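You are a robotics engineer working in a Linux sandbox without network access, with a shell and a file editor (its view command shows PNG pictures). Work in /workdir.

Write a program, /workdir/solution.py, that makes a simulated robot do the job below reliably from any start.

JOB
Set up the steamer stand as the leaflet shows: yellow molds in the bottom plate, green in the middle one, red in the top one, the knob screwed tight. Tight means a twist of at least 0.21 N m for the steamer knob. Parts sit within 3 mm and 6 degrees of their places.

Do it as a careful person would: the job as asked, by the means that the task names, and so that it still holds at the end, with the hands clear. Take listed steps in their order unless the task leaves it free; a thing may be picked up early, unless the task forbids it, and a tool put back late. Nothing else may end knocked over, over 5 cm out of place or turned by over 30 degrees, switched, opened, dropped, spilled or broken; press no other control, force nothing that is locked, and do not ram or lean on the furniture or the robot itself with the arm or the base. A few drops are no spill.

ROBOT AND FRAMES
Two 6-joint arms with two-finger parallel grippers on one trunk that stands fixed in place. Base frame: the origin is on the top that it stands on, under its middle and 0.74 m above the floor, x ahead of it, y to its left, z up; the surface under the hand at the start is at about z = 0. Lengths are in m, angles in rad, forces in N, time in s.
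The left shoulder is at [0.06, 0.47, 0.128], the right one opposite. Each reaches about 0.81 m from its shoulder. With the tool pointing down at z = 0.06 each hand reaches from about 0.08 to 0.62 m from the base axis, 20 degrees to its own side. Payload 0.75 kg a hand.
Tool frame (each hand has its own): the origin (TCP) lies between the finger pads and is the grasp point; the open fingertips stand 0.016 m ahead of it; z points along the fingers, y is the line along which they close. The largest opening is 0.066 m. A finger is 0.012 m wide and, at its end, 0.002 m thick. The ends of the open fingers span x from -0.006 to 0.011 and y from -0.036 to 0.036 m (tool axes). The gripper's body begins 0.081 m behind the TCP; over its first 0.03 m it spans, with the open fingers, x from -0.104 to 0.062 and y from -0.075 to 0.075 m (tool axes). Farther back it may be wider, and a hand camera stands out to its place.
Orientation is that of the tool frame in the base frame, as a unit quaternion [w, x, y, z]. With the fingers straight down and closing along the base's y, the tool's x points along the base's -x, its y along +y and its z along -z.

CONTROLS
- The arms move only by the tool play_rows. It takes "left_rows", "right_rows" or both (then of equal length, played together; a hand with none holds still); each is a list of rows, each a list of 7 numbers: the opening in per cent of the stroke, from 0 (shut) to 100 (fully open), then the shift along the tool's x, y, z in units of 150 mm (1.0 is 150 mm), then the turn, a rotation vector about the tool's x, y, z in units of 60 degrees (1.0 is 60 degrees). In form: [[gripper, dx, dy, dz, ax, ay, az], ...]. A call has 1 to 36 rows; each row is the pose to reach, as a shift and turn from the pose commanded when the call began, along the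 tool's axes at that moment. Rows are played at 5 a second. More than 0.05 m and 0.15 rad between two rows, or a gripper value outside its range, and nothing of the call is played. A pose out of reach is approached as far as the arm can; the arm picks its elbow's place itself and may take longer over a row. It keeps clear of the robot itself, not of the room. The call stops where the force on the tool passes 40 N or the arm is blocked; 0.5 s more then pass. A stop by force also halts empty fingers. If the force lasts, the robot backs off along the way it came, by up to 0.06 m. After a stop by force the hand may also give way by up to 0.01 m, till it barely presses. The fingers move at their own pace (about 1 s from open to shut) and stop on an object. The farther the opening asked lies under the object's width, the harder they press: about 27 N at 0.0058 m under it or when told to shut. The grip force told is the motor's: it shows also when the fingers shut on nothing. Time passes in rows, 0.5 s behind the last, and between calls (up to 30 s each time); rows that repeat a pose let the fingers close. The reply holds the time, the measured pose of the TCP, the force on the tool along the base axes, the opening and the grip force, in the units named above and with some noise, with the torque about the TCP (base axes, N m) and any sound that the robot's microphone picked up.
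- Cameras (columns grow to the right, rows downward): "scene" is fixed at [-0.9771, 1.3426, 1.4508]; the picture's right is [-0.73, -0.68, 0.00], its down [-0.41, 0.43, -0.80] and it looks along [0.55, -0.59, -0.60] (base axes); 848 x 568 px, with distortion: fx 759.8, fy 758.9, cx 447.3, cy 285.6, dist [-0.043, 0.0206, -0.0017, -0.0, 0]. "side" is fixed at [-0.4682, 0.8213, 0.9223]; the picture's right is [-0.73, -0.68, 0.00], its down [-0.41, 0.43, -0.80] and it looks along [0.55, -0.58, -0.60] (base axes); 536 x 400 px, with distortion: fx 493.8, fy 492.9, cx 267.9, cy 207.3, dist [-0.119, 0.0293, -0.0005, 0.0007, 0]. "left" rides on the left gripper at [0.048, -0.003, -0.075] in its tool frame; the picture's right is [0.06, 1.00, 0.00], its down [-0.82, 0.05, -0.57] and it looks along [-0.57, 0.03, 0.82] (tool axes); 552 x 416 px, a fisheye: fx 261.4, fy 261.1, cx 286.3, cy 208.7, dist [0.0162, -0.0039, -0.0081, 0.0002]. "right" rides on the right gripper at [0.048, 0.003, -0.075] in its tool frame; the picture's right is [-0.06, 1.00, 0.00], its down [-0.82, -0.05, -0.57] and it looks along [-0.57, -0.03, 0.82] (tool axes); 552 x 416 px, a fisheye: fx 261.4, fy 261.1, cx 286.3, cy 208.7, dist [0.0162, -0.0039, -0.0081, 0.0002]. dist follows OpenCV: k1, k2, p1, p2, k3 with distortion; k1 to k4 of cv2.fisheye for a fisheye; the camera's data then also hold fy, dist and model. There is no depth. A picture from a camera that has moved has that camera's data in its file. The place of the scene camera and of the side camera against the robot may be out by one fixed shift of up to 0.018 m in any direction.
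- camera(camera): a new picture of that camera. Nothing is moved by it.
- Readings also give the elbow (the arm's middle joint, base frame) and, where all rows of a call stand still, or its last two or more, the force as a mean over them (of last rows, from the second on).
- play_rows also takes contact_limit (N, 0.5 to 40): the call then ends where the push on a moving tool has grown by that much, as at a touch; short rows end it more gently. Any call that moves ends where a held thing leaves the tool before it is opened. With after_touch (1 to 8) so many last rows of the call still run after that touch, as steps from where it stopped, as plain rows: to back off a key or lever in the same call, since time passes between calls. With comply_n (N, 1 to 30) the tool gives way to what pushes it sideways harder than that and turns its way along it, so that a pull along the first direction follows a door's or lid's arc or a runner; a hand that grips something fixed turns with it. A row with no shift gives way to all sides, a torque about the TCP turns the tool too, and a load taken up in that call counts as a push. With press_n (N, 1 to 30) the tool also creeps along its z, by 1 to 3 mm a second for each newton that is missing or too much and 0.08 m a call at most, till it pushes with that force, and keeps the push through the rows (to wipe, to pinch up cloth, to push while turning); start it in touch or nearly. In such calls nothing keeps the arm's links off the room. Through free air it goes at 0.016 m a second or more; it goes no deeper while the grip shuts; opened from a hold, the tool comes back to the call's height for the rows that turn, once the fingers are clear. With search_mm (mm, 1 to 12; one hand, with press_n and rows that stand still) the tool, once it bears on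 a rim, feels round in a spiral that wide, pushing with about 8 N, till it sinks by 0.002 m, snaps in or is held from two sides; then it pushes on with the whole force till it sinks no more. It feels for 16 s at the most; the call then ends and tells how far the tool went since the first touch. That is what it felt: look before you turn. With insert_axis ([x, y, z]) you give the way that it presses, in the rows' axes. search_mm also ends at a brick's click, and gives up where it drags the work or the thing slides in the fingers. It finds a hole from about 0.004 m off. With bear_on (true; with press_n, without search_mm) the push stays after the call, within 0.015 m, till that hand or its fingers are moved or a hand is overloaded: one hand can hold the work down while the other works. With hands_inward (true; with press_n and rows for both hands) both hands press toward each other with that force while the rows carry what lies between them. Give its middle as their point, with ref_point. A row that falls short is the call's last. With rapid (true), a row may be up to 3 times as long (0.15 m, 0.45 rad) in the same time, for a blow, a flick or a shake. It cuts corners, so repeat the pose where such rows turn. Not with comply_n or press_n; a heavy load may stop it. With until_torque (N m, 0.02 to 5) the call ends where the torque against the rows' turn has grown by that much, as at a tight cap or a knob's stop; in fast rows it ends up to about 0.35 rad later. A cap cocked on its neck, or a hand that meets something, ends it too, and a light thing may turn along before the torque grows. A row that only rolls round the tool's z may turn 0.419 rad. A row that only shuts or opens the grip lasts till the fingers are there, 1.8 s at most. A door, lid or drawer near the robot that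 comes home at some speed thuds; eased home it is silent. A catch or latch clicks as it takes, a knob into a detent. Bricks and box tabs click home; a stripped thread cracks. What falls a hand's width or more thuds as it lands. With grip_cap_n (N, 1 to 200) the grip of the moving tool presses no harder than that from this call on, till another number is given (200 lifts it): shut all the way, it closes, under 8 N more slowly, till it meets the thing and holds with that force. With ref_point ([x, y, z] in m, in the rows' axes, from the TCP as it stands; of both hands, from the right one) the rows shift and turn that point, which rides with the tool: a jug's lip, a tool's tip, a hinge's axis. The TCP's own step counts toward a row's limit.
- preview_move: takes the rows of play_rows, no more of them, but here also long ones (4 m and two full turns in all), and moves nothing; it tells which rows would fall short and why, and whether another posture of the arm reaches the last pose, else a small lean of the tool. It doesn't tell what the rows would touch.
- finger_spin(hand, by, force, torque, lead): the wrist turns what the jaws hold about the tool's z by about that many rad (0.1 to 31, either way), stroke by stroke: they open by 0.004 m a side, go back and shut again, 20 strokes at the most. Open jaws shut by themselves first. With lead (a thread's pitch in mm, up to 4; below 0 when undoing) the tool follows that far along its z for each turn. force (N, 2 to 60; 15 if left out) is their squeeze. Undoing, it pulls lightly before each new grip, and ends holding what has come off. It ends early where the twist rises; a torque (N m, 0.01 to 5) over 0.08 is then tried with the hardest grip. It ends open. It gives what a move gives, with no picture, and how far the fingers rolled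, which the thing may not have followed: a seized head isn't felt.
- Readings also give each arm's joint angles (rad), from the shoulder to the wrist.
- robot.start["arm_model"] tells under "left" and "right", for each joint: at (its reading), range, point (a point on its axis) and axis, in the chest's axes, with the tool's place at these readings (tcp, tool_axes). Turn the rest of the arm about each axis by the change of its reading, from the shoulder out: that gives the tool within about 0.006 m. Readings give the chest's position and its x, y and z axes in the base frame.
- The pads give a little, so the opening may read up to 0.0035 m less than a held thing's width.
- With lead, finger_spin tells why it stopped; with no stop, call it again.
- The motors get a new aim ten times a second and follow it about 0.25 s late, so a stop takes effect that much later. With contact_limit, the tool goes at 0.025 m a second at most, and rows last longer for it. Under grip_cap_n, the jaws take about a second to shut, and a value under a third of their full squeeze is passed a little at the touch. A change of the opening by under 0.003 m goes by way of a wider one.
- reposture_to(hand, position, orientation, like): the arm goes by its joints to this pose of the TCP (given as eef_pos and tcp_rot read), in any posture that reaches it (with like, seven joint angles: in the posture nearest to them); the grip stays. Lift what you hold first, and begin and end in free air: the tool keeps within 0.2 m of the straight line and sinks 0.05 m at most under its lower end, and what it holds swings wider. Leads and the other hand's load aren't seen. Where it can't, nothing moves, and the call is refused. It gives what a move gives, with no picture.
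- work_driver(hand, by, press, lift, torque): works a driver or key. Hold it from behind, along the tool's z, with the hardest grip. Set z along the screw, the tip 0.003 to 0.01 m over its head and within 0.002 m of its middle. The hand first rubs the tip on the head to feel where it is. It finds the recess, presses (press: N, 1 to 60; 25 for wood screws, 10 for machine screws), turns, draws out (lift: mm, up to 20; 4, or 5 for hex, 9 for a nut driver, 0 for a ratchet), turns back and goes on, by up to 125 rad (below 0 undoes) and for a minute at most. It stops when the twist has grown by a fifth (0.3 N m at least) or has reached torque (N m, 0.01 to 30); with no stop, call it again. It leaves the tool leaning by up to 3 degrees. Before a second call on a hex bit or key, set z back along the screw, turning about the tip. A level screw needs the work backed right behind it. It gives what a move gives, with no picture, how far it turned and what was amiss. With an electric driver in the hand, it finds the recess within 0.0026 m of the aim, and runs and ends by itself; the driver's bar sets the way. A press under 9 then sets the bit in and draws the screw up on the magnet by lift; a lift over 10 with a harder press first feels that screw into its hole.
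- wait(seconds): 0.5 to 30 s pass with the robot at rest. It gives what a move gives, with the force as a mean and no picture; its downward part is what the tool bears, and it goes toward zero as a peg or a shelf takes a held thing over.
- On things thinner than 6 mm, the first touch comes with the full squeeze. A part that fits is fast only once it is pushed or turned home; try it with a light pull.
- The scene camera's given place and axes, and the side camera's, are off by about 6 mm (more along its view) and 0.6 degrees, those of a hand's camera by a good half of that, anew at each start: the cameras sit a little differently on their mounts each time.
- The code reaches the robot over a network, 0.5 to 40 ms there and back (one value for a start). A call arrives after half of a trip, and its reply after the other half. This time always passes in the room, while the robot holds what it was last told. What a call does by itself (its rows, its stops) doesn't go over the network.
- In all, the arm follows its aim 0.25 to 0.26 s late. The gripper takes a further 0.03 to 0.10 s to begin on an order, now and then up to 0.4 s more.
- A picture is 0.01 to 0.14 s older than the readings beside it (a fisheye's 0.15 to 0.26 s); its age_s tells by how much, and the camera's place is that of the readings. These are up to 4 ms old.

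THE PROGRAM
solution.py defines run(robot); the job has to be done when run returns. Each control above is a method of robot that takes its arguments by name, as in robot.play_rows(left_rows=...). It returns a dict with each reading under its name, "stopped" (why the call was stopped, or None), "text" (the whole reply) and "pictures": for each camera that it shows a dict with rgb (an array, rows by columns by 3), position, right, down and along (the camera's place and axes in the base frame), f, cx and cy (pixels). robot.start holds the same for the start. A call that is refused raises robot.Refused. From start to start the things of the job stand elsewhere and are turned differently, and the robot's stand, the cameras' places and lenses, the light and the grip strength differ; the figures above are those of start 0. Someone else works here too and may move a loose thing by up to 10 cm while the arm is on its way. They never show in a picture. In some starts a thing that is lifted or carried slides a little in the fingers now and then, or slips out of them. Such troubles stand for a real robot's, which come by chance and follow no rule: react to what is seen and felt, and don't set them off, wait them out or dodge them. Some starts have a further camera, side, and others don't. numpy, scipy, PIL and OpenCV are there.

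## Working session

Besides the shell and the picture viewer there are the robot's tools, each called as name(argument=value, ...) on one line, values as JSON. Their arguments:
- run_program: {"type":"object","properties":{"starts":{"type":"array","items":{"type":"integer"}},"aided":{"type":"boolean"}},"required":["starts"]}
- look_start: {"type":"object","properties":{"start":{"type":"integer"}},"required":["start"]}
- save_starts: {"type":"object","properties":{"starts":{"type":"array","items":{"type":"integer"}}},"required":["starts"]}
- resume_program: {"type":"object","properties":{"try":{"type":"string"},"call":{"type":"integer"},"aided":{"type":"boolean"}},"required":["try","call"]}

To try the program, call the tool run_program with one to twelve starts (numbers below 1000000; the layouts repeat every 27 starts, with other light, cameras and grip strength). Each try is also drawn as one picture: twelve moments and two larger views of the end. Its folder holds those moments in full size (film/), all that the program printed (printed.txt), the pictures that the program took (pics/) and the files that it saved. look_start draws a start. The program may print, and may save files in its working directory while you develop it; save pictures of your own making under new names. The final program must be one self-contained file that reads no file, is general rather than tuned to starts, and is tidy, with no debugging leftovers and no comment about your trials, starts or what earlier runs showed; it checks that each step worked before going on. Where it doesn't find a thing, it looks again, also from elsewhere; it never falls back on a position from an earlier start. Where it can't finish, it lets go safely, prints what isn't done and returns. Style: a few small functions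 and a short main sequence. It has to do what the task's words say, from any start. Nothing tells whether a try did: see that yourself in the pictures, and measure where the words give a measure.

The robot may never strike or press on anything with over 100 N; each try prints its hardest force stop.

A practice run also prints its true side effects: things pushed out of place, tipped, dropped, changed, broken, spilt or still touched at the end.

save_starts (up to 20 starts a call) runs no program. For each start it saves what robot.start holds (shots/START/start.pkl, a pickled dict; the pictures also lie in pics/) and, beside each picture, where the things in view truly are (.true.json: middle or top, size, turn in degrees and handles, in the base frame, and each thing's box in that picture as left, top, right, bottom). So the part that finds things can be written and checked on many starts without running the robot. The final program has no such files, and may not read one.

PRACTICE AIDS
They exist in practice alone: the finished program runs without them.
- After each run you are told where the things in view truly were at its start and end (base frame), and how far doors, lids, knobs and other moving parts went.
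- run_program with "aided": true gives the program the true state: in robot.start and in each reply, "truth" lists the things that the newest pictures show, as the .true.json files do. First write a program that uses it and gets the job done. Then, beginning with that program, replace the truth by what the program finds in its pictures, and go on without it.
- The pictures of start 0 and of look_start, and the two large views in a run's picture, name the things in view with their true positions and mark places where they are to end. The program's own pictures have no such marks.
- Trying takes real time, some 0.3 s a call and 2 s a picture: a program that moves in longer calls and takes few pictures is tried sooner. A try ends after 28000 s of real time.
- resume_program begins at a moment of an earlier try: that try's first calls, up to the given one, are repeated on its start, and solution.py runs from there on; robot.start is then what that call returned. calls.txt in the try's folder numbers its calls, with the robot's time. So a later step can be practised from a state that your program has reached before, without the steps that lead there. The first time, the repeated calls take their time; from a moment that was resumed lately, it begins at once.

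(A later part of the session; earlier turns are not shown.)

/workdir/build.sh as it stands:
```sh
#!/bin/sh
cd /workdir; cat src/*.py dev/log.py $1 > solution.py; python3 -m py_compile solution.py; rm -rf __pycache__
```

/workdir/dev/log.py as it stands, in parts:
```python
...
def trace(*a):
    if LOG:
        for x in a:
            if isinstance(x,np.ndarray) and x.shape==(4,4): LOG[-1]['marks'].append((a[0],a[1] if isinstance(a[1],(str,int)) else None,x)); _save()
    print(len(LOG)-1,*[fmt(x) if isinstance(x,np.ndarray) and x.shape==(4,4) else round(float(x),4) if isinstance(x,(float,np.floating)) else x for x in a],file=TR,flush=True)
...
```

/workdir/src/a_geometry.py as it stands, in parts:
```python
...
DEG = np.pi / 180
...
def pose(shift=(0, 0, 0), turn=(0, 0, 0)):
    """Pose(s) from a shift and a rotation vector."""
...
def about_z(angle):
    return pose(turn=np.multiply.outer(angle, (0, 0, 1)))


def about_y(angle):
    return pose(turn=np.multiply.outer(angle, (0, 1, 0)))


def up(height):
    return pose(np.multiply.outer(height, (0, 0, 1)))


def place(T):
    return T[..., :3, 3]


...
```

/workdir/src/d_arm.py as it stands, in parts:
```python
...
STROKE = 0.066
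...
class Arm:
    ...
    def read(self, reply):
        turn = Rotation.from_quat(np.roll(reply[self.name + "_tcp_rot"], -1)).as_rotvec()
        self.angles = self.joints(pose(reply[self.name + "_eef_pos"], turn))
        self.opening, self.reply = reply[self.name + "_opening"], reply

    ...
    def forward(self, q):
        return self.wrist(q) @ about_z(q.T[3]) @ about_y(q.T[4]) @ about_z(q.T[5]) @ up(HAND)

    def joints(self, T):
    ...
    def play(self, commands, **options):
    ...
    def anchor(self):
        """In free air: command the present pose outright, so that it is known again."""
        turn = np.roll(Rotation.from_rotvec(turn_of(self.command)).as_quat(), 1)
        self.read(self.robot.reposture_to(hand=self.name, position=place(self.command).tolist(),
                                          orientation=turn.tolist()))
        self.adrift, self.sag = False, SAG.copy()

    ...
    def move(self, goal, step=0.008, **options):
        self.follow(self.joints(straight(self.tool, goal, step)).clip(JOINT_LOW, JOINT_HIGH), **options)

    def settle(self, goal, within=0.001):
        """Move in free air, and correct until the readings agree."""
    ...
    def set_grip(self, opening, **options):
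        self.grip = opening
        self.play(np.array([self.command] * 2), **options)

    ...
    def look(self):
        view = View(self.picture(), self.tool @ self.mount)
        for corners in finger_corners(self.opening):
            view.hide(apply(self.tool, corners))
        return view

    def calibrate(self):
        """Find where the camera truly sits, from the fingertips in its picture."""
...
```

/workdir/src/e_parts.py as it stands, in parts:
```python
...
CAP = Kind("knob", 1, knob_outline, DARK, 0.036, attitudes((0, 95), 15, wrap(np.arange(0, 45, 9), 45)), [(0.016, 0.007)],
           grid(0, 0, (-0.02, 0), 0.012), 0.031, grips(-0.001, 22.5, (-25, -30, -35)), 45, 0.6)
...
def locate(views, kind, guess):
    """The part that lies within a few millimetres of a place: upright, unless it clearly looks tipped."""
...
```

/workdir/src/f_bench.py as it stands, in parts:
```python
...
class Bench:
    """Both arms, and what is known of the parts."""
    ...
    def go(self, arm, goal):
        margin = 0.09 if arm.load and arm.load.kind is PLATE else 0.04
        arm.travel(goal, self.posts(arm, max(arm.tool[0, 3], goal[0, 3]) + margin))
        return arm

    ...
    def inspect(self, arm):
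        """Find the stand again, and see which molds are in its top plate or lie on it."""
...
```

```bash
cd /workdir && cat > dev/res.py <<'EOF'
def revive(robot):
    s=dict(robot.start); s.update(robot.wait(seconds=.5))
    s['pictures']={h:robot.camera(camera=h)['pictures'][h] for h in('left','right')}
    s.setdefault('arm_model',{'left':{'point':[0,(.06,.47,0)]},'right':{'point':[0,(.06,-.47,0)]}})
    robot.start=s
def brief(tag,a):
    r,h=a.reply,a.name
    trace(tag,r['t'],r['stopped'],(place(a.tool)*1000).round(1),*[r[h+k] for k in('_force','_moment','_opening')],r[h+'_joint angles'][-1],[l for l in r['text'].split('\n') if not l.startswith(('left','right','chest','t:','stopped'))])
def tru(robot):
    T=robot.camera(camera='scene')['truth']
    trace('   TRUE',[(t['name'][-4:],t['centre'] if 'pl' not in t['name'] else '',t['yaw'],t['tilt']) for t in T if t['name'][-4:] in('foot','knob','late')])
def restore(robot):
    revive(robot); b=Bench(robot)
    b.left.offsets=np.array([1.4,0,0.1,-5.4,-1.2,-1.8])*DEG; b.right.offsets=np.array([-0.6,0,0.2,-0.5,1.4,2.4])*DEG
    b.stand=pose((.2625,.046,0),(0,0,-103*DEG)); b.plates=3; b.filled=[0,1,2]
    for a in b.arms: a.anchor(); a.set_grip(STROKE); trace(a.calibrate())
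    return b
EOF
cat > dev/exp7.py <<'EOF'
def _run(robot):
    bench=restore(robot); arm=bench.left
    bench.inspect(arm)
    knob=bench.stand@up(0.2005)
    def over(knob,roll):
        q=arm.joints(pose(place(knob))@up(0.007)@about_y(np.pi)); q[5]=roll; return arm.forward(q)
    bench.go(arm,up(0.03)@over(knob,-2.8))
    for k in range(10):
        part=locate([arm.look()],CAP,knob); knob=part.pose; trace('again','knob',knob,part.support); tru(robot)
        arm.grip=0.045
        arm.settle(over(knob,-2.8),0.0007); brief('set',arm); arm.set_grip(0); brief('grip',arm)
        try:
            arm.play(arm.command@about_z(np.r_[0,0,0,0,np.linspace(0,5.6,29)]),until_torque=0.3,press_n=10); brief('turn',arm)
        except Trouble as e:
            brief('stop',arm); tru(robot)
            arm.read(robot.wait(seconds=1)); brief('wait',arm)
            arm.set_grip(.05); brief('open',arm); tru(robot); arm.look(); break
        arm.set_grip(0.045); brief('open',arm)
        arm.play(arm.command@about_z(-np.linspace(0.4,5.6,14))); brief('back',arm)
        arm.anchor()
    arm.move(up(0.04)@arm.tool)
EOF
./build.sh "dev/res.py dev/exp7.py"
```

```text
(no output)
```

resume_program(try="015_start9", call=594, aided=true)

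```text
start 9: the program ran to its end; ended at 1246 s after 97 calls; force stops 0; side effects: none; picture: runs/016_start9/film.png
truly, at the start (base frame, m): steamer foot middle [0.319, -0.005, 0.091], turned 71.0 degrees; steamer plate middle [0.222, 0.427, 0.033], turned 3.0 degrees; batter mold middle [0.196, -0.145, 0.019], turned -53.0 degrees; batter mold middle [0.316, -0.289, 0.024], turned -91.0 degrees; batter mold middle [0.443, -0.217, 0.018], turned -93.0 degrees; steamer plate middle [0.282, 0.252, 0.033], turned -86.0 degrees; batter mold middle [0.246, -0.221, 0.024], turned -91.0 degrees; batter mold middle [0.317, -0.155, 0.024], turned -91.0 degrees; batter mold middle [0.386, -0.289, 0.024], turned -91.0 degrees; steamer plate middle [0.406, 0.335, 0.033], turned -26.0 degrees; batter mold middle [0.246, -0.288, 0.024], turned -91.0 degrees; batter mold middle [0.316, -0.222, 0.024], turned -91.0 degrees; batter mold middle [0.442, -0.161, 0.018], turned -7.0 degrees; steamer knob middle [0.315, -0.36, 0.028], turned -91.0 degrees; steamer mold board middle [0.316, -0.255, 0.005], turned -91.0 degrees; steamer plate board middle [0.341, 0.33, 0.005], turned -86.0 degrees
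truly, at the end (base frame, m): steamer foot middle [0.274, 0.052, 0.091], turned 71.0 degrees; steamer plate middle [0.274, 0.052, 0.142], turned -139.0 degrees; batter mold middle [0.247, 0.08, 0.032], turned 142.0 degrees; batter mold middle [0.312, 0.062, 0.032], turned -46.0 degrees; batter mold middle [0.264, 0.014, 0.033], turned 0.0 degrees; steamer plate middle [0.274, 0.052, 0.053], turned -15.0 degrees; batter mold middle [0.314, 0.061, 0.077], turned 93.0 degrees; batter mold middle [0.247, 0.081, 0.077], turned -68.0 degrees; batter mold middle [0.263, 0.014, 0.077], turned -118.0 degrees; steamer plate middle [0.274, 0.052, 0.097], turned -137.0 degrees; batter mold middle [0.26, 0.013, 0.122], turned 23.0 degrees; batter mold middle [0.247, 0.081, 0.122], turned -176.0 degrees; batter mold middle [0.314, 0.058, 0.122], turned 7.0 degrees; steamer knob middle [0.274, 0.052, 0.182], turned -21.0 degrees; steamer mold board middle [0.316, -0.255, 0.005], turned -91.0 degrees; steamer plate board middle [0.341, 0.33, 0.005], turned -86.0 degrees
```

```bash
cd /workdir && cut -c1-330 runs/016_start9/trace.txt
```

```text
0 True
1 True
2 stand 3 [261.6  47.1  -2.6] t[ 0.1 -0. ] h-100.9 [0, 1, 2] 0.5
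2 shares [0.26 0.97 0.95]
3 again knob [260.7  50.6 190.1] t[ -0.9 -12.5] h-11.1 0.5942
3    TRUE [('foot', [0.262, 0.052, 0.091], 79.0, 0), ('late', '', -131.0, 0), ('late', '', -7.0, 0), ('late', '', -129.0, 0), ('knob', [0.262, 0.052, 0.19], 12.0, 0)]
3 set 1117.5 None [260.9  50.  197.3] [1.6, -4.4, 2.7] [-0.04, 0.03, -0.03] 0.045 2.768 []
3 grip 1118.7 None [261.9  50.5 196.2] [1.3, -4.8, 0.8] [0.02, 0.02, -0.11] 0.0296 2.773 []
3 turn 1125.8 None [262.   52.  192.3] [0.2, -2.0, 13.2] [-0.32, 0.39, 0.11] 0.0288 -2.815 []
3 open 1126.9 None [263.1  52.8 183.6] [-1.6, 1.9, 0.3] [-0.06, -0.03, 0.04] 0.0448 -2.82 []
3 back 1130.4 None [262.6  53.  181.2] [0.0, 2.3, 0.3] [0.02, 0.05, -0.08] 0.0448 2.772 []
4 again knob [263.2  52.2 197.7] t[-2.9  0.5] h-13.8 0.4375
4    TRUE [('foot', [0.264, 0.055, 0.091], 81.0, 0), ('late', '', -130.0, 0), ('late', '', -5.0, 0), ('late', '', -128.0, 0), ('knob', [0.264, 0.055, 0.189], 55.0, 0)]
4 set 1139.2 None [263.3  52.4 203.1] [2.1, -3.4, -1.6] [0.08, 0.02, 0.08] 0.0448 2.766 []
4 grip 1140.5 None [263.7  52.7 203.4] [-0.1, 2.9, -3.2] [-0.05, -0.17, -0.03] 0.0314 2.766 []
4 turn 1147.7 None [262.5  51.8 199.2] [-3.1, 5.1, 9.4] [-0.41, 0.36, 0.08] 0.0314 -2.819 []
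4 open 1148.8 None [263.7  53.  189.3] [-1.0, 0.8, 0.8] [-0.01, 0.05, 0.02] 0.0453 -2.824 []
4 back 1152.2 None [263.2  52.3 186.8] [-1.5, 0.4, -0.5] [-0.08, -0.02, -0.07] 0.0453 2.752 []
5 again knob [264.6  49.3 200.9] t[-0.6  1.6] h24.8 0.5857
5    TRUE [('foot', [0.264, 0.055, 0.091], 81.0, 0), ('late', '', -130.0, 0), ('late', '', -5.0, 0), ('late', '', -128.0, 0), ('knob', [0.264, 0.055, 0.188], 93.0, 0)]
5 set 1157.3 None [264.9  48.7 208.2] [-1.1, 3.3, -0.9] [0.06, 0.08, 0.07] 0.0453 2.763 []
5 grip 1158.6 None [264.7  48.7 208.6] [-3.8, 7.9, -0.1] [-0.1, -0.05, 0.02] 0.031 2.763 []
5 turn 1165.8 None [268.1  48.7 205.7] [-1.8, 2.4, 11.0] [-0.2, 0.23, 0.08] 0.031 -2.824 []
5 open 1166.9 None [268.   48.9 195.7] [0.0, -1.0, 2.8] [0.07, 0.02, 0.06] 0.0451 -2.831 []
5 back 1170.2 None [268.   48.7 191.7] [1.0, -0.7, 0.6] [0.1, 0.05, -0.03] 0.0451 2.749 []
6 again knob [267.4  48.5 199.4] t[0.5 4.4] h-23.2 0.6849
6    TRUE [('foot', [0.267, 0.055, 0.091], 78.0, 0), ('late', '', -132.0, 0), ('late', '', -8.0, 0), ('late', '', -130.0, 0), ('knob', [0.267, 0.055, 0.187], 134.0, 0)]
6 set 1173.1 None [267.2  48.1 206. ] [-2.2, 4.0, -0.7] [0.06, 0.07, -0.03] 0.0451 2.77 []
6 grip 1174.2 None [267.7  48.2 205.5] [-0.9, 2.3, -0.1] [0.13, -0.07, -0.01] 0.0315 2.772 []
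6 turn 1181.4 None [270.4  47.9 203. ] [0.5, 0.5, 9.9] [-0.07, 0.3, 0.1] 0.0315 -2.815 []
6 open 1182.5 None [270.1  47.9 193.3] [1.2, -1.3, 2.2] [0.05, 0.06, -0.03] 0.0454 -2.824 []
6 back 1185.9 None [270.   48.9 191.5] [-1.9, 6.8, -2.2] [-0.04, 0.01, -0.04] 0.0454 2.761 []
7 again knob [269.9  46.6 197.9] t[0.6 2.6] h14.9 0.6622
7    TRUE [('foot', [0.269, 0.054, 0.091], 75.0, 0), ('late', '', -135.0, 0), ('late', '', -11.0, 0), ('late', '', -133.0, 0), ('knob', [0.269, 0.054, 0.186], 172.0, 0)]
7 set 1194.3 None [269.6  46.6 204.5] [-2.2, 5.6, -3.7] [-0.09, -0.1, 0.05] 0.0454 2.768 []
7 grip 1195.7 None [269.9  46.7 204.5] [-2.0, 4.0, 0.7] [0.1, -0.14, 0.02] 0.031 2.768 []
7 turn 1202.8 None [273.   46.7 202. ] [0.6, -1.7, 17.4] [0.2, 0.21, 0.11] 0.031 -2.82 []
7 open 1203.9 None [272.9  46.9 190.8] [-0.3, -2.2, 3.2] [0.07, 0.0, 0.04] 0.0451 -2.826 []
7 back 1207.3 None [272.2  47.4 187.2] [-0.2, 0.0, 1.1] [0.06, 0.01, -0.02] 0.0451 2.756 []
8 again knob [272.4  46.1 197.3] t[ 0.6 -0.2] h9.9 0.6667
8    TRUE [('foot', [0.272, 0.053, 0.091], 73.0, 0), ('late', '', -138.0, 0), ('late', '', -13.0, 0), ('late', '', -136.0, 0), ('knob', [0.272, 0.053, 0.184], -148.0, 0)]
8 set 1215.8 None [272.5  46.1 201.1] [3.0, -5.9, 1.4] [0.0, 0.05, 0.05] 0.0451 2.768 []
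8 grip 1217.2 None [272.4  45.6 200.6] [4.3, -8.3, 1.2] [0.04, 0.15, 0.02] 0.0315 2.768 []
8 turn 1224.3 None [273.1  46.6 197.7] [0.4, 0.1, 8.9] [-0.24, 0.43, 0.05] 0.0315 -2.824 []
8 open 1225.4 None [273.9  48.1 189. ] [-0.6, 0.4, 0.9] [-0.09, -0.03, 0.05] 0.0454 -2.831 []
8 back 1228.9 None [273.8  48.4 185.9] [-0.1, 0.0, 0.5] [-0.08, -0.03, -0.05] 0.0454 2.763 []
9 again knob [271.9  45.9 197.2] t[-0.6  1.5] h2.1 0.6849
9    TRUE [('foot', [0.272, 0.053, 0.091], 73.0, 0), ('late', '', -138.0, 0), ('late', '', -13.0, 0), ('late', '', -136.0, 0), ('knob', [0.272, 0.053, 0.183], -109.0, 0)]
9 set 1232.9 None [271.9  45.9 204.6] [1.1, -1.1, -0.4] [0.04, 0.07, -0.06] 0.0454 2.768 []
9 grip 1234.0 None [272.6  45.6 204.3] [0.2, -2.8, -0.2] [0.19, -0.22, -0.06] 0.031 2.77 []
9 stop 1241.0 stopped in row 30 (left hand): the torque grew by the amount asked; the commanded pose is now the measured one [275.7  46.9 202.2] [1.4, -0.1, 0.5] [0.11, 0.02, -0.35] 0.031 -1.998 []
9    TRUE [('foot', [0.274, 0.052, 0.091], 71.0, 0), ('late', '', -139.0, 0), ('late', '', -15.0, 0), ('late', '', -137.0, 0), ('knob', [0.274, 0.052, 0.182], -22.0, 0)]
9 wait 1242.6 None [275.7  46.9 202.2] [-0.3, -0.3, 1.1] [0.12, 0.04, -0.14] 0.031 -1.991 []
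9 open 1243.9 None [274.7  46.9 202. ] [-0.2, 0.0, -0.5] [0.05, -0.04, -0.05] 0.0501 -1.99 []
9    TRUE [('foot', [0.274, 0.052, 0.091], 71.0, 0), ('late', '', -139.0, 0), ('late', '', -15.0, 0), ('late', '', -137.0, 0), ('knob', [0.274, 0.052, 0.182], -21.0, 0)]
END  foot r0 z91 t0 y71;
END plate r0 z53 t0 y105; r0 z97 t0 y103; r0 z142 t0 y101;
END  mold r39 z32 t0; r39 z32 t0; r39 z33 t0; r41 z77 t0; r40 z77 t0; r40 z77 t0; r41 z122 t0; r40 z122 t0; r40 z122 t0;
END  knob r0 z182 t0 y339;
10 cpu 10.4873
```

View /workdir/runs/016_start9/film.png

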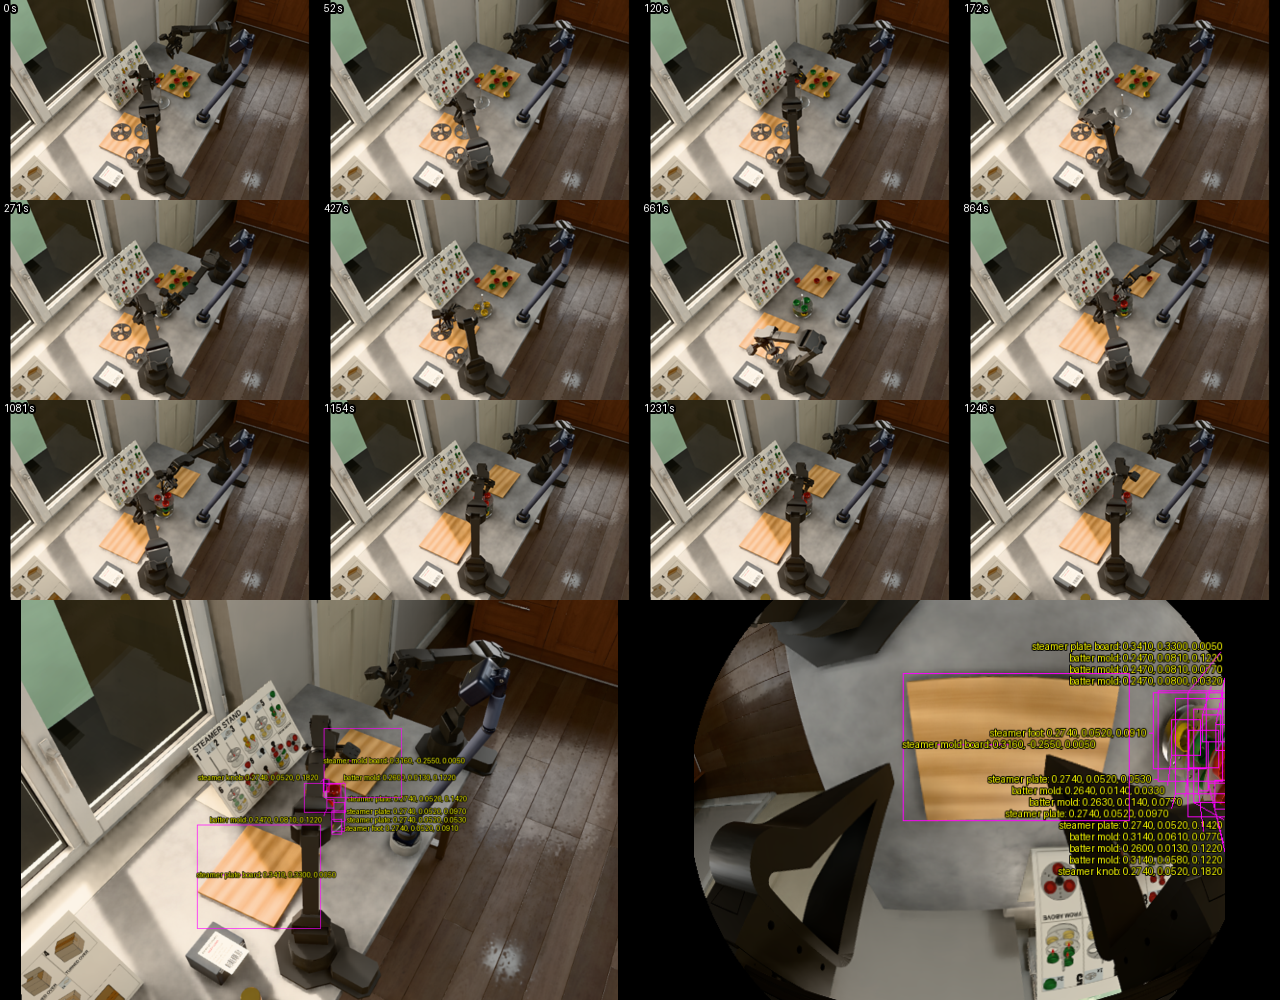

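```bash
cd /workdir && tail -22 runs/016_start9/calls.txt; cat > dev/exp8.py <<'EOF'
def _run(robot):
    bench=restore(robot); arm=bench.left
    bench.inspect(arm)
    knob=bench.stand@up(0.2005)
    def over(knob,roll):
        q=arm.joints(pose(place(knob))@up(0.007)@about_y(np.pi)); q[5]=roll; return arm.forward(q)
    bench.go(arm,up(0.03)@over(knob,-2.8))
    arm.move(over(knob,-2.8))
    for k in range(7):
        part=locate([arm.look()],CAP,knob); knob=part.pose; trace('again','knob',knob,part.support)
        arm.grip=0.045
        arm.settle(over(knob,-2.8),0.0007); arm.set_grip(0)
        if k==6: break
        arm.play(arm.command@about_z(np.linspace(0,5.6,29))@up(np.linspace(0,.002,29))); brief('turn',arm)
        arm.set_grip(0.045)
        arm.play(arm.command@about_z(-np.linspace(0.4,5.6,14))); tru(robot)
    arm.play(arm.command@about_z(np.linspace(0,4.2,29))@up(np.linspace(0,.018,29))); brief('turn',arm); tru(robot)
    for k in range(26):
        arm.play(arm.command@about_z(np.linspace(0.02,0.06,3))); brief('step',arm); tru(robot)
    arm.play(arm.command@up(np.linspace(0,-.018,3)))
    arm.set_grip(0.045); tru(robot)
    arm.move(up(0.04)@arm.tool)
EOF
./build.sh "dev/res.py dev/exp8.py"
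```

```text
670 1214.7 s play_rows
671 1215.8 s play_rows
672 1217.2 s play_rows
673 1224.3 s play_rows
674 1225.4 s play_rows
675 1228.9 s play_rows
676 1229.7 s reposture_to
677 1229.8 s camera
678 1230.6 s camera
679 1231.7 s play_rows
680 1232.9 s play_rows
681 1234.0 s play_rows
682 1241.0 s play_rows
683 1241.0 s camera
684 1242.6 s wait
685 1243.9 s play_rows
686 1244.0 s camera
687 1244.0 s camera
688 1246.3 s play_rows
689 1246.3 s camera
690 1246.4 s camera
691 1246.4 s camera
```

resume_program(try="015_start9", call=594, aided=true)

```text
start 9: the program ran to its end; ended at 1269 s after 143 calls; force stops 0; side effects: none; picture: runs/017_start9/film.png
truly, at the start (base frame, m): steamer foot middle [0.319, -0.005, 0.091], turned 71.0 degrees; steamer plate middle [0.222, 0.427, 0.033], turned 3.0 degrees; batter mold middle [0.196, -0.145, 0.019], turned -53.0 degrees; batter mold middle [0.316, -0.289, 0.024], turned -91.0 degrees; batter mold middle [0.443, -0.217, 0.018], turned -93.0 degrees; steamer plate middle [0.282, 0.252, 0.033], turned -86.0 degrees; batter mold middle [0.246, -0.221, 0.024], turned -91.0 degrees; batter mold middle [0.317, -0.155, 0.024], turned -91.0 degrees; batter mold middle [0.386, -0.289, 0.024], turned -91.0 degrees; steamer plate middle [0.406, 0.335, 0.033], turned -26.0 degrees; batter mold middle [0.246, -0.288, 0.024], turned -91.0 degrees; batter mold middle [0.316, -0.222, 0.024], turned -91.0 degrees; batter mold middle [0.442, -0.161, 0.018], turned -7.0 degrees; steamer knob middle [0.315, -0.36, 0.028], turned -91.0 degrees; steamer mold board middle [0.316, -0.255, 0.005], turned -91.0 degrees; steamer plate board middle [0.341, 0.33, 0.005], turned -86.0 degrees
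truly, at the end (base frame, m): steamer foot middle [0.265, 0.045, 0.091], turned 44.0 degrees; steamer plate middle [0.265, 0.045, 0.142], turned -168.0 degrees; batter mold middle [0.304, 0.036, 0.033], turned -74.0 degrees; batter mold middle [0.239, 0.016, 0.032], turned -27.0 degrees; steamer plate middle [0.265, 0.045, 0.052], turned -43.0 degrees; batter mold middle [0.304, 0.034, 0.077], turned 65.0 degrees; batter mold middle [0.237, 0.016, 0.077], turned -146.0 degrees; steamer plate middle [0.265, 0.045, 0.097], turned -165.0 degrees; batter mold middle [0.235, 0.017, 0.122], turned -6.0 degrees; batter mold middle [0.256, 0.083, 0.122], turned 155.0 degrees; batter mold middle [0.303, 0.031, 0.122], turned -22.0 degrees; steamer knob middle [0.265, 0.045, 0.182], turned -77.0 degrees; steamer mold board middle [0.316, -0.255, 0.005], turned -91.0 degrees; steamer plate board middle [0.341, 0.33, 0.005], turned -86.0 degrees; steamer stand leaflet middle [0.612, -0.01, 0.133], turned -93.0 degrees
```

```bash
cd /workdir && sed "s/('late', '', /(/g; s/'//g; s/\.0,/,/g" runs/017_start9/trace.txt | cut -c1-190
```

```text
0 True
1 True
2 stand 3 [261.9  46.6  -2.6] t[0.1 0. ] h-100.8 [0, 1, 2] 0.51
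2 shares [0.21 1.   0.96]
3 again knob [262.6  45.9 199.8] t[-0.4  7.1] h-11.6 0.7013
3 turn 1126.3 None [262.4  45.3 209.1] [-1.6, -0.1, 0.4] [-0.03, -0.01, 0.11] 0.0312 -2.826 []
3    TRUE [(foot, [0.26, 0.05, 0.091], 71, 0), (-139, 0), (-15, 0), (-137, 0), (knob, [0.26, 0.05, 0.189], 52, 0)]
4 again knob [260.7  43.4 199.1] t[0.  5.8] h30.9 0.675
4 turn 1143.8 None [261.9  43.1 205.2] [1.6, -3.7, 2.8] [-0.13, 0.33, 0.08] 0.0314 -2.827 []
4    TRUE [(foot, [0.261, 0.05, 0.091], 70, 0), (-140, 0), (-16, 0), (-138, 0), (knob, [0.261, 0.05, 0.188], 91, 0)]
5 again knob [261.4  42.9 197.6] t[0.6 4.8] h-19.6 0.7215
5 turn 1163.7 None [262.   42.4 203.5] [1.7, -5.5, 1.3] [0.27, -0.07, 0.05] 0.0312 -2.82 []
5    TRUE [(foot, [0.261, 0.048, 0.091], 67, 0), (-143, 0), (-19, 0), (-141, 0), (knob, [0.261, 0.048, 0.187], 131, 0)]
6 again knob [261.4  41.3 196.5] t[-0.2  3.6] h21.2 0.7436
6 turn 1179.9 None [262.2  41.5 201.7] [-1.7, 3.4, 0.5] [-0.28, 0.39, 0.09] 0.0314 -2.827 []
6    TRUE [(foot, [0.261, 0.047, 0.091], 67, 0), (-144, 0), (-20, 0), (-142, 0), (knob, [0.261, 0.047, 0.186], 170, 0)]
7 again knob [262.1  40.7 194.7] t[0.7 2.8] h15.6 0.7215
7 turn 1200.0 None [262.5  41.7 200.7] [2, -4.9, 4.5] [0.25, 0.04, 0.13] 0.031 -2.824 []
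7    TRUE [(foot, [0.261, 0.047, 0.091], 66, 0), (-144, 0), (-20, 0), (-142, 0), (knob, [0.261, 0.047, 0.184], -150, 0)]
8 again knob [262.   40.9 194.4] t[0.3 1.9] h10.0 0.6667
8 turn 1216.7 None [262.9  40.5 200.9] [1.8, -5, 0.5] [0.22, 0.09, 0.09] 0.0315 -2.82 []
8    TRUE [(foot, [0.262, 0.045, 0.091], 63, 0), (-147, 0), (-23, 0), (-145, 0), (knob, [0.262, 0.045, 0.183], -111, 0)]
9 again knob [262.6  38.2 193.2] t[-0.1 -0. ] h0.1 0.6667
9 turn 1233.2 None [265.8  39.4 198.4] [-0.4, -0.2, 16.1] [0.4, 0.46, 0.08] 0.031 -1.419 []
9    TRUE [(foot, [0.264, 0.043, 0.091], 61, 0), (-150, 0), (-26, 0), (-148, 0), (knob, [0.264, 0.043, 0.183], 10, 0)]
9 step 1234.4 None [265.9  39.3 198.3] [0.9, -2.4, 17.9] [0.53, 0.51, 0.15] 0.031 -1.48 []
9    TRUE [(foot, [0.264, 0.043, 0.091], 60, 0), (-150, 0), (-26, 0), (-148, 0), (knob, [0.264, 0.043, 0.183], 7, 0)]
9 step 1235.6 None [265.9  39.3 198.3] [-2.1, 4, 13.1] [0.22, 0.32, 0.11] 0.031 -1.543 []
9    TRUE [(foot, [0.264, 0.043, 0.091], 60, 0), (-150, 0), (-26, 0), (-148, 0), (knob, [0.264, 0.043, 0.183], 3, 0)]
9 step 1236.8 None [266.   39.2 198.3] [-0.2, 0.1, 16.0] [0.29, 0.35, 0.14] 0.031 -1.599 []
9    TRUE [(foot, [0.264, 0.043, 0.091], 60, 0), (-150, 0), (-26, 0), (-148, 0), (knob, [0.264, 0.043, 0.183], 0, 0)]
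9 step 1238.0 None [266.   39.1 198.3] [-1.8, 4.8, 13.3] [0.17, 0.23, 0.09] 0.031 -1.655 []
9    TRUE [(foot, [0.264, 0.043, 0.091], 60, 0), (-150, 0), (-26, 0), (-148, 0), (knob, [0.264, 0.043, 0.182], -4, 0)]
9 step 1239.2 None [266.1  38.9 198.3] [-3.3, 7.2, 11.0] [-0.23, 0.11, 0.16] 0.031 -1.721 []
9    TRUE [(foot, [0.264, 0.043, 0.091], 60, 0), (-150, 0), (-26, 0), (-148, 0), (knob, [0.264, 0.043, 0.182], -7, 0)]
9 step 1240.4 None [266.3  38.8 198.1] [-0.2, -1.3, 16.5] [0.22, 0.29, 0.22] 0.031 -1.784 []
9    TRUE [(foot, [0.264, 0.043, 0.091], 60, 0), (-150, 0), (-26, 0), (-148, 0), (knob, [0.264, 0.043, 0.182], -11, 0)]
9 step 1241.6 None [266.3  38.9 198. ] [1.7, -3.1, 17.0] [0.5, 0.37, 0.17] 0.031 -1.84 []
9    TRUE [(foot, [0.265, 0.043, 0.091], 60, 0), (-151, 0), (-26, 0), (-148, 0), (knob, [0.264, 0.043, 0.182], -14, 0)]
9 step 1242.8 None [266.3  38.7 198. ] [-0.8, 1.8, 12.3] [-0.06, 0.16, 0.17] 0.031 -1.899 []
9    TRUE [(foot, [0.265, 0.043, 0.091], 60, 0), (-151, 0), (-26, 0), (-148, 0), (knob, [0.265, 0.043, 0.182], -18, 0)]
9 step 1244.0 None [266.3  38.6 198. ] [-1.2, 0.1, 15.2] [0.12, 0.25, 0.16] 0.031 -1.958 []
9    TRUE [(foot, [0.265, 0.043, 0.091], 60, 0), (-151, 0), (-26, 0), (-149, 0), (knob, [0.265, 0.043, 0.182], -21, 0)]
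9 step 1245.2 None [266.3  38.5 198. ] [-1.1, 2.8, 11.9] [0, 0.18, 0.22] 0.031 -2.018 []
9    TRUE [(foot, [0.265, 0.043, 0.091], 60, 0), (-151, 0), (-26, 0), (-149, 0), (knob, [0.265, 0.043, 0.182], -25, 0)]
9 step 1246.4 None [266.4  38.4 198. ] [-0.6, 0.4, 15.4] [0.06, 0.24, 0.21] 0.031 -2.075 []
9    TRUE [(foot, [0.265, 0.043, 0.091], 60, 0), (-151, 0), (-26, 0), (-149, 0), (knob, [0.265, 0.043, 0.182], -28, 0)]
9 step 1247.6 None [266.4  38.3 197.9] [-1, 0.8, 12.3] [0.08, 0.21, 0.2] 0.031 -2.133 []
9    TRUE [(foot, [0.265, 0.043, 0.091], 60, 0), (-151, 0), (-26, 0), (-149, 0), (knob, [0.265, 0.043, 0.182], -31, 0)]
9 step 1248.8 None [266.4  38.3 197.9] [1.4, -3, 17.4] [0.12, 0.19, 0.24] 0.031 -2.197 []
9    TRUE [(foot, [0.265, 0.043, 0.091], 60, 0), (-151, 0), (-26, 0), (-149, 0), (knob, [0.265, 0.043, 0.182], -35, 0)]
9 step 1250.0 None [266.2  37.8 198. ] [1.1, -2.8, 15.6] [0.1, 0.22, 0.32] 0.031 -2.251 []
9    TRUE [(foot, [0.265, 0.043, 0.091], 60, 0), (-151, 0), (-26, 0), (-149, 0), (knob, [0.265, 0.043, 0.182], -38, 0)]
9 step 1251.2 None [266.2  37.7 197.9] [1.4, -3.4, 17.1] [0.32, 0.18, 0.37] 0.031 -2.316 []
9    TRUE [(foot, [0.265, 0.043, 0.091], 60, 0), (-151, 0), (-26, 0), (-149, 0), (knob, [0.265, 0.043, 0.182], -42, 0)]
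9 step 1252.4 None [266.2  37.6 197.9] [-0.8, -0.2, 16.6] [0, 0.31, 0.39] 0.031 -2.372 []
9    TRUE [(foot, [0.265, 0.043, 0.091], 60, 0), (-151, 0), (-26, 0), (-149, 0), (knob, [0.265, 0.043, 0.182], -45, 0)]
9 step 1253.6 None [266.2  37.5 197.9] [-0.3, 1.3, 13.3] [-0.02, 0.29, 0.44] 0.031 -2.426 []
9    TRUE [(foot, [0.265, 0.043, 0.091], 60, 0), (-151, 0), (-26, 0), (-149, 0), (knob, [0.265, 0.043, 0.182], -48, 0)]
9 step 1254.8 None [266.2  37.5 197.9] [-2.9, 4.7, 12.0] [-0.24, 0.15, 0.44] 0.031 -2.485 []
9    TRUE [(foot, [0.265, 0.043, 0.091], 60, 0), (-151, 0), (-26, 0), (-149, 0), (knob, [0.265, 0.043, 0.182], -51, 0)]
9 step 1256.2 None [266.3  37.4 197.8] [-1.7, -0.1, 15.3] [0.04, 0.18, 0.53] 0.031 -2.543 []
9    TRUE [(foot, [0.265, 0.043, 0.091], 60, 0), (-152, 0), (-27, 0), (-149, 0), (knob, [0.265, 0.043, 0.182], -54, 0)]
9 step 1257.4 None [266.3  37.4 197.7] [0.5, -3.9, 15.5] [0.18, 0.06, 0.61] 0.031 -2.608 []
9    TRUE [(foot, [0.265, 0.043, 0.091], 60, 0), (-152, 0), (-27, 0), (-149, 0), (knob, [0.265, 0.043, 0.182], -58, 0)]
9 step 1258.6 None [266.2  37.9 197.6] [-2.6, 2.7, 11.9] [0.04, 0.03, 0.62] 0.031 -2.658 []
9    TRUE [(foot, [0.265, 0.044, 0.091], 58, 0), (-153, 0), (-28, 0), (-151, 0), (knob, [0.265, 0.044, 0.182], -60, 0)]
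9 step 1259.8 None [266.7  37.6 197.6] [1.1, -1.5, 15.5] [0.09, 0.13, 0.61] 0.031 -2.719 []
9    TRUE [(foot, [0.265, 0.044, 0.091], 56, 0), (-156, 0), (-31, 0), (-153, 0), (knob, [0.265, 0.044, 0.182], -63, 0)]
9 step 1261.0 None [266.7  38.2 197.5] [-1.8, 1.9, 12.4] [0.05, 0.06, 0.62] 0.031 -2.784 []
9    TRUE [(foot, [0.266, 0.044, 0.091], 53, 0), (-159, 0), (-34, 0), (-156, 0), (knob, [0.266, 0.044, 0.182], -66, 0)]
9 step 1262.2 None [267.4  37.9 197.4] [1, -2.9, 15.4] [-0.09, 0.35, 0.54] 0.031 -2.845 []
9    TRUE [(foot, [0.266, 0.044, 0.091], 50, 0), (-161, 0), (-36, 0), (-159, 0), (knob, [0.266, 0.044, 0.182], -70, 0)]
9 step 1263.4 None [267.4  38.  197.4] [0.4, -2, 13.3] [-0.08, 0.41, 0.5] 0.031 -2.906 []
9    TRUE [(foot, [0.267, 0.044, 0.091], 48, 0), (-164, 0), (-39, 0), (-162, 0), (knob, [0.267, 0.044, 0.182], -73, 0)]
9 step 1264.6 None [267.4  37.9 197.3] [0.3, 1.1, 11.9] [-0.28, 0.21, 0.56] 0.031 -2.96 []
9    TRUE [(foot, [0.267, 0.044, 0.091], 45, 0), (-167, 0), (-42, 0), (-164, 0), (knob, [0.267, 0.044, 0.182], -76, 0)]
9    TRUE [(foot, [0.265, 0.045, 0.091], 44, 0), (-168, 0), (-43, 0), (-165, 0), (knob, [0.265, 0.045, 0.182], -77, 0)]
END  foot r0 z91 t0 y44;
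END plate r0 z52 t0 y77; r0 z97 t0 y75; r0 z142 t0 y72;
END  mold r39 z32 t0; r39 z32 t0; r40 z33 t0; r41 z77 t0; r39 z77 t0; r40 z77 t0; r41 z122 t0; r39 z122 t0; r40 z122 t0;
END  knob r0 z182 t0 y283;
9 cpu 10.8964
```

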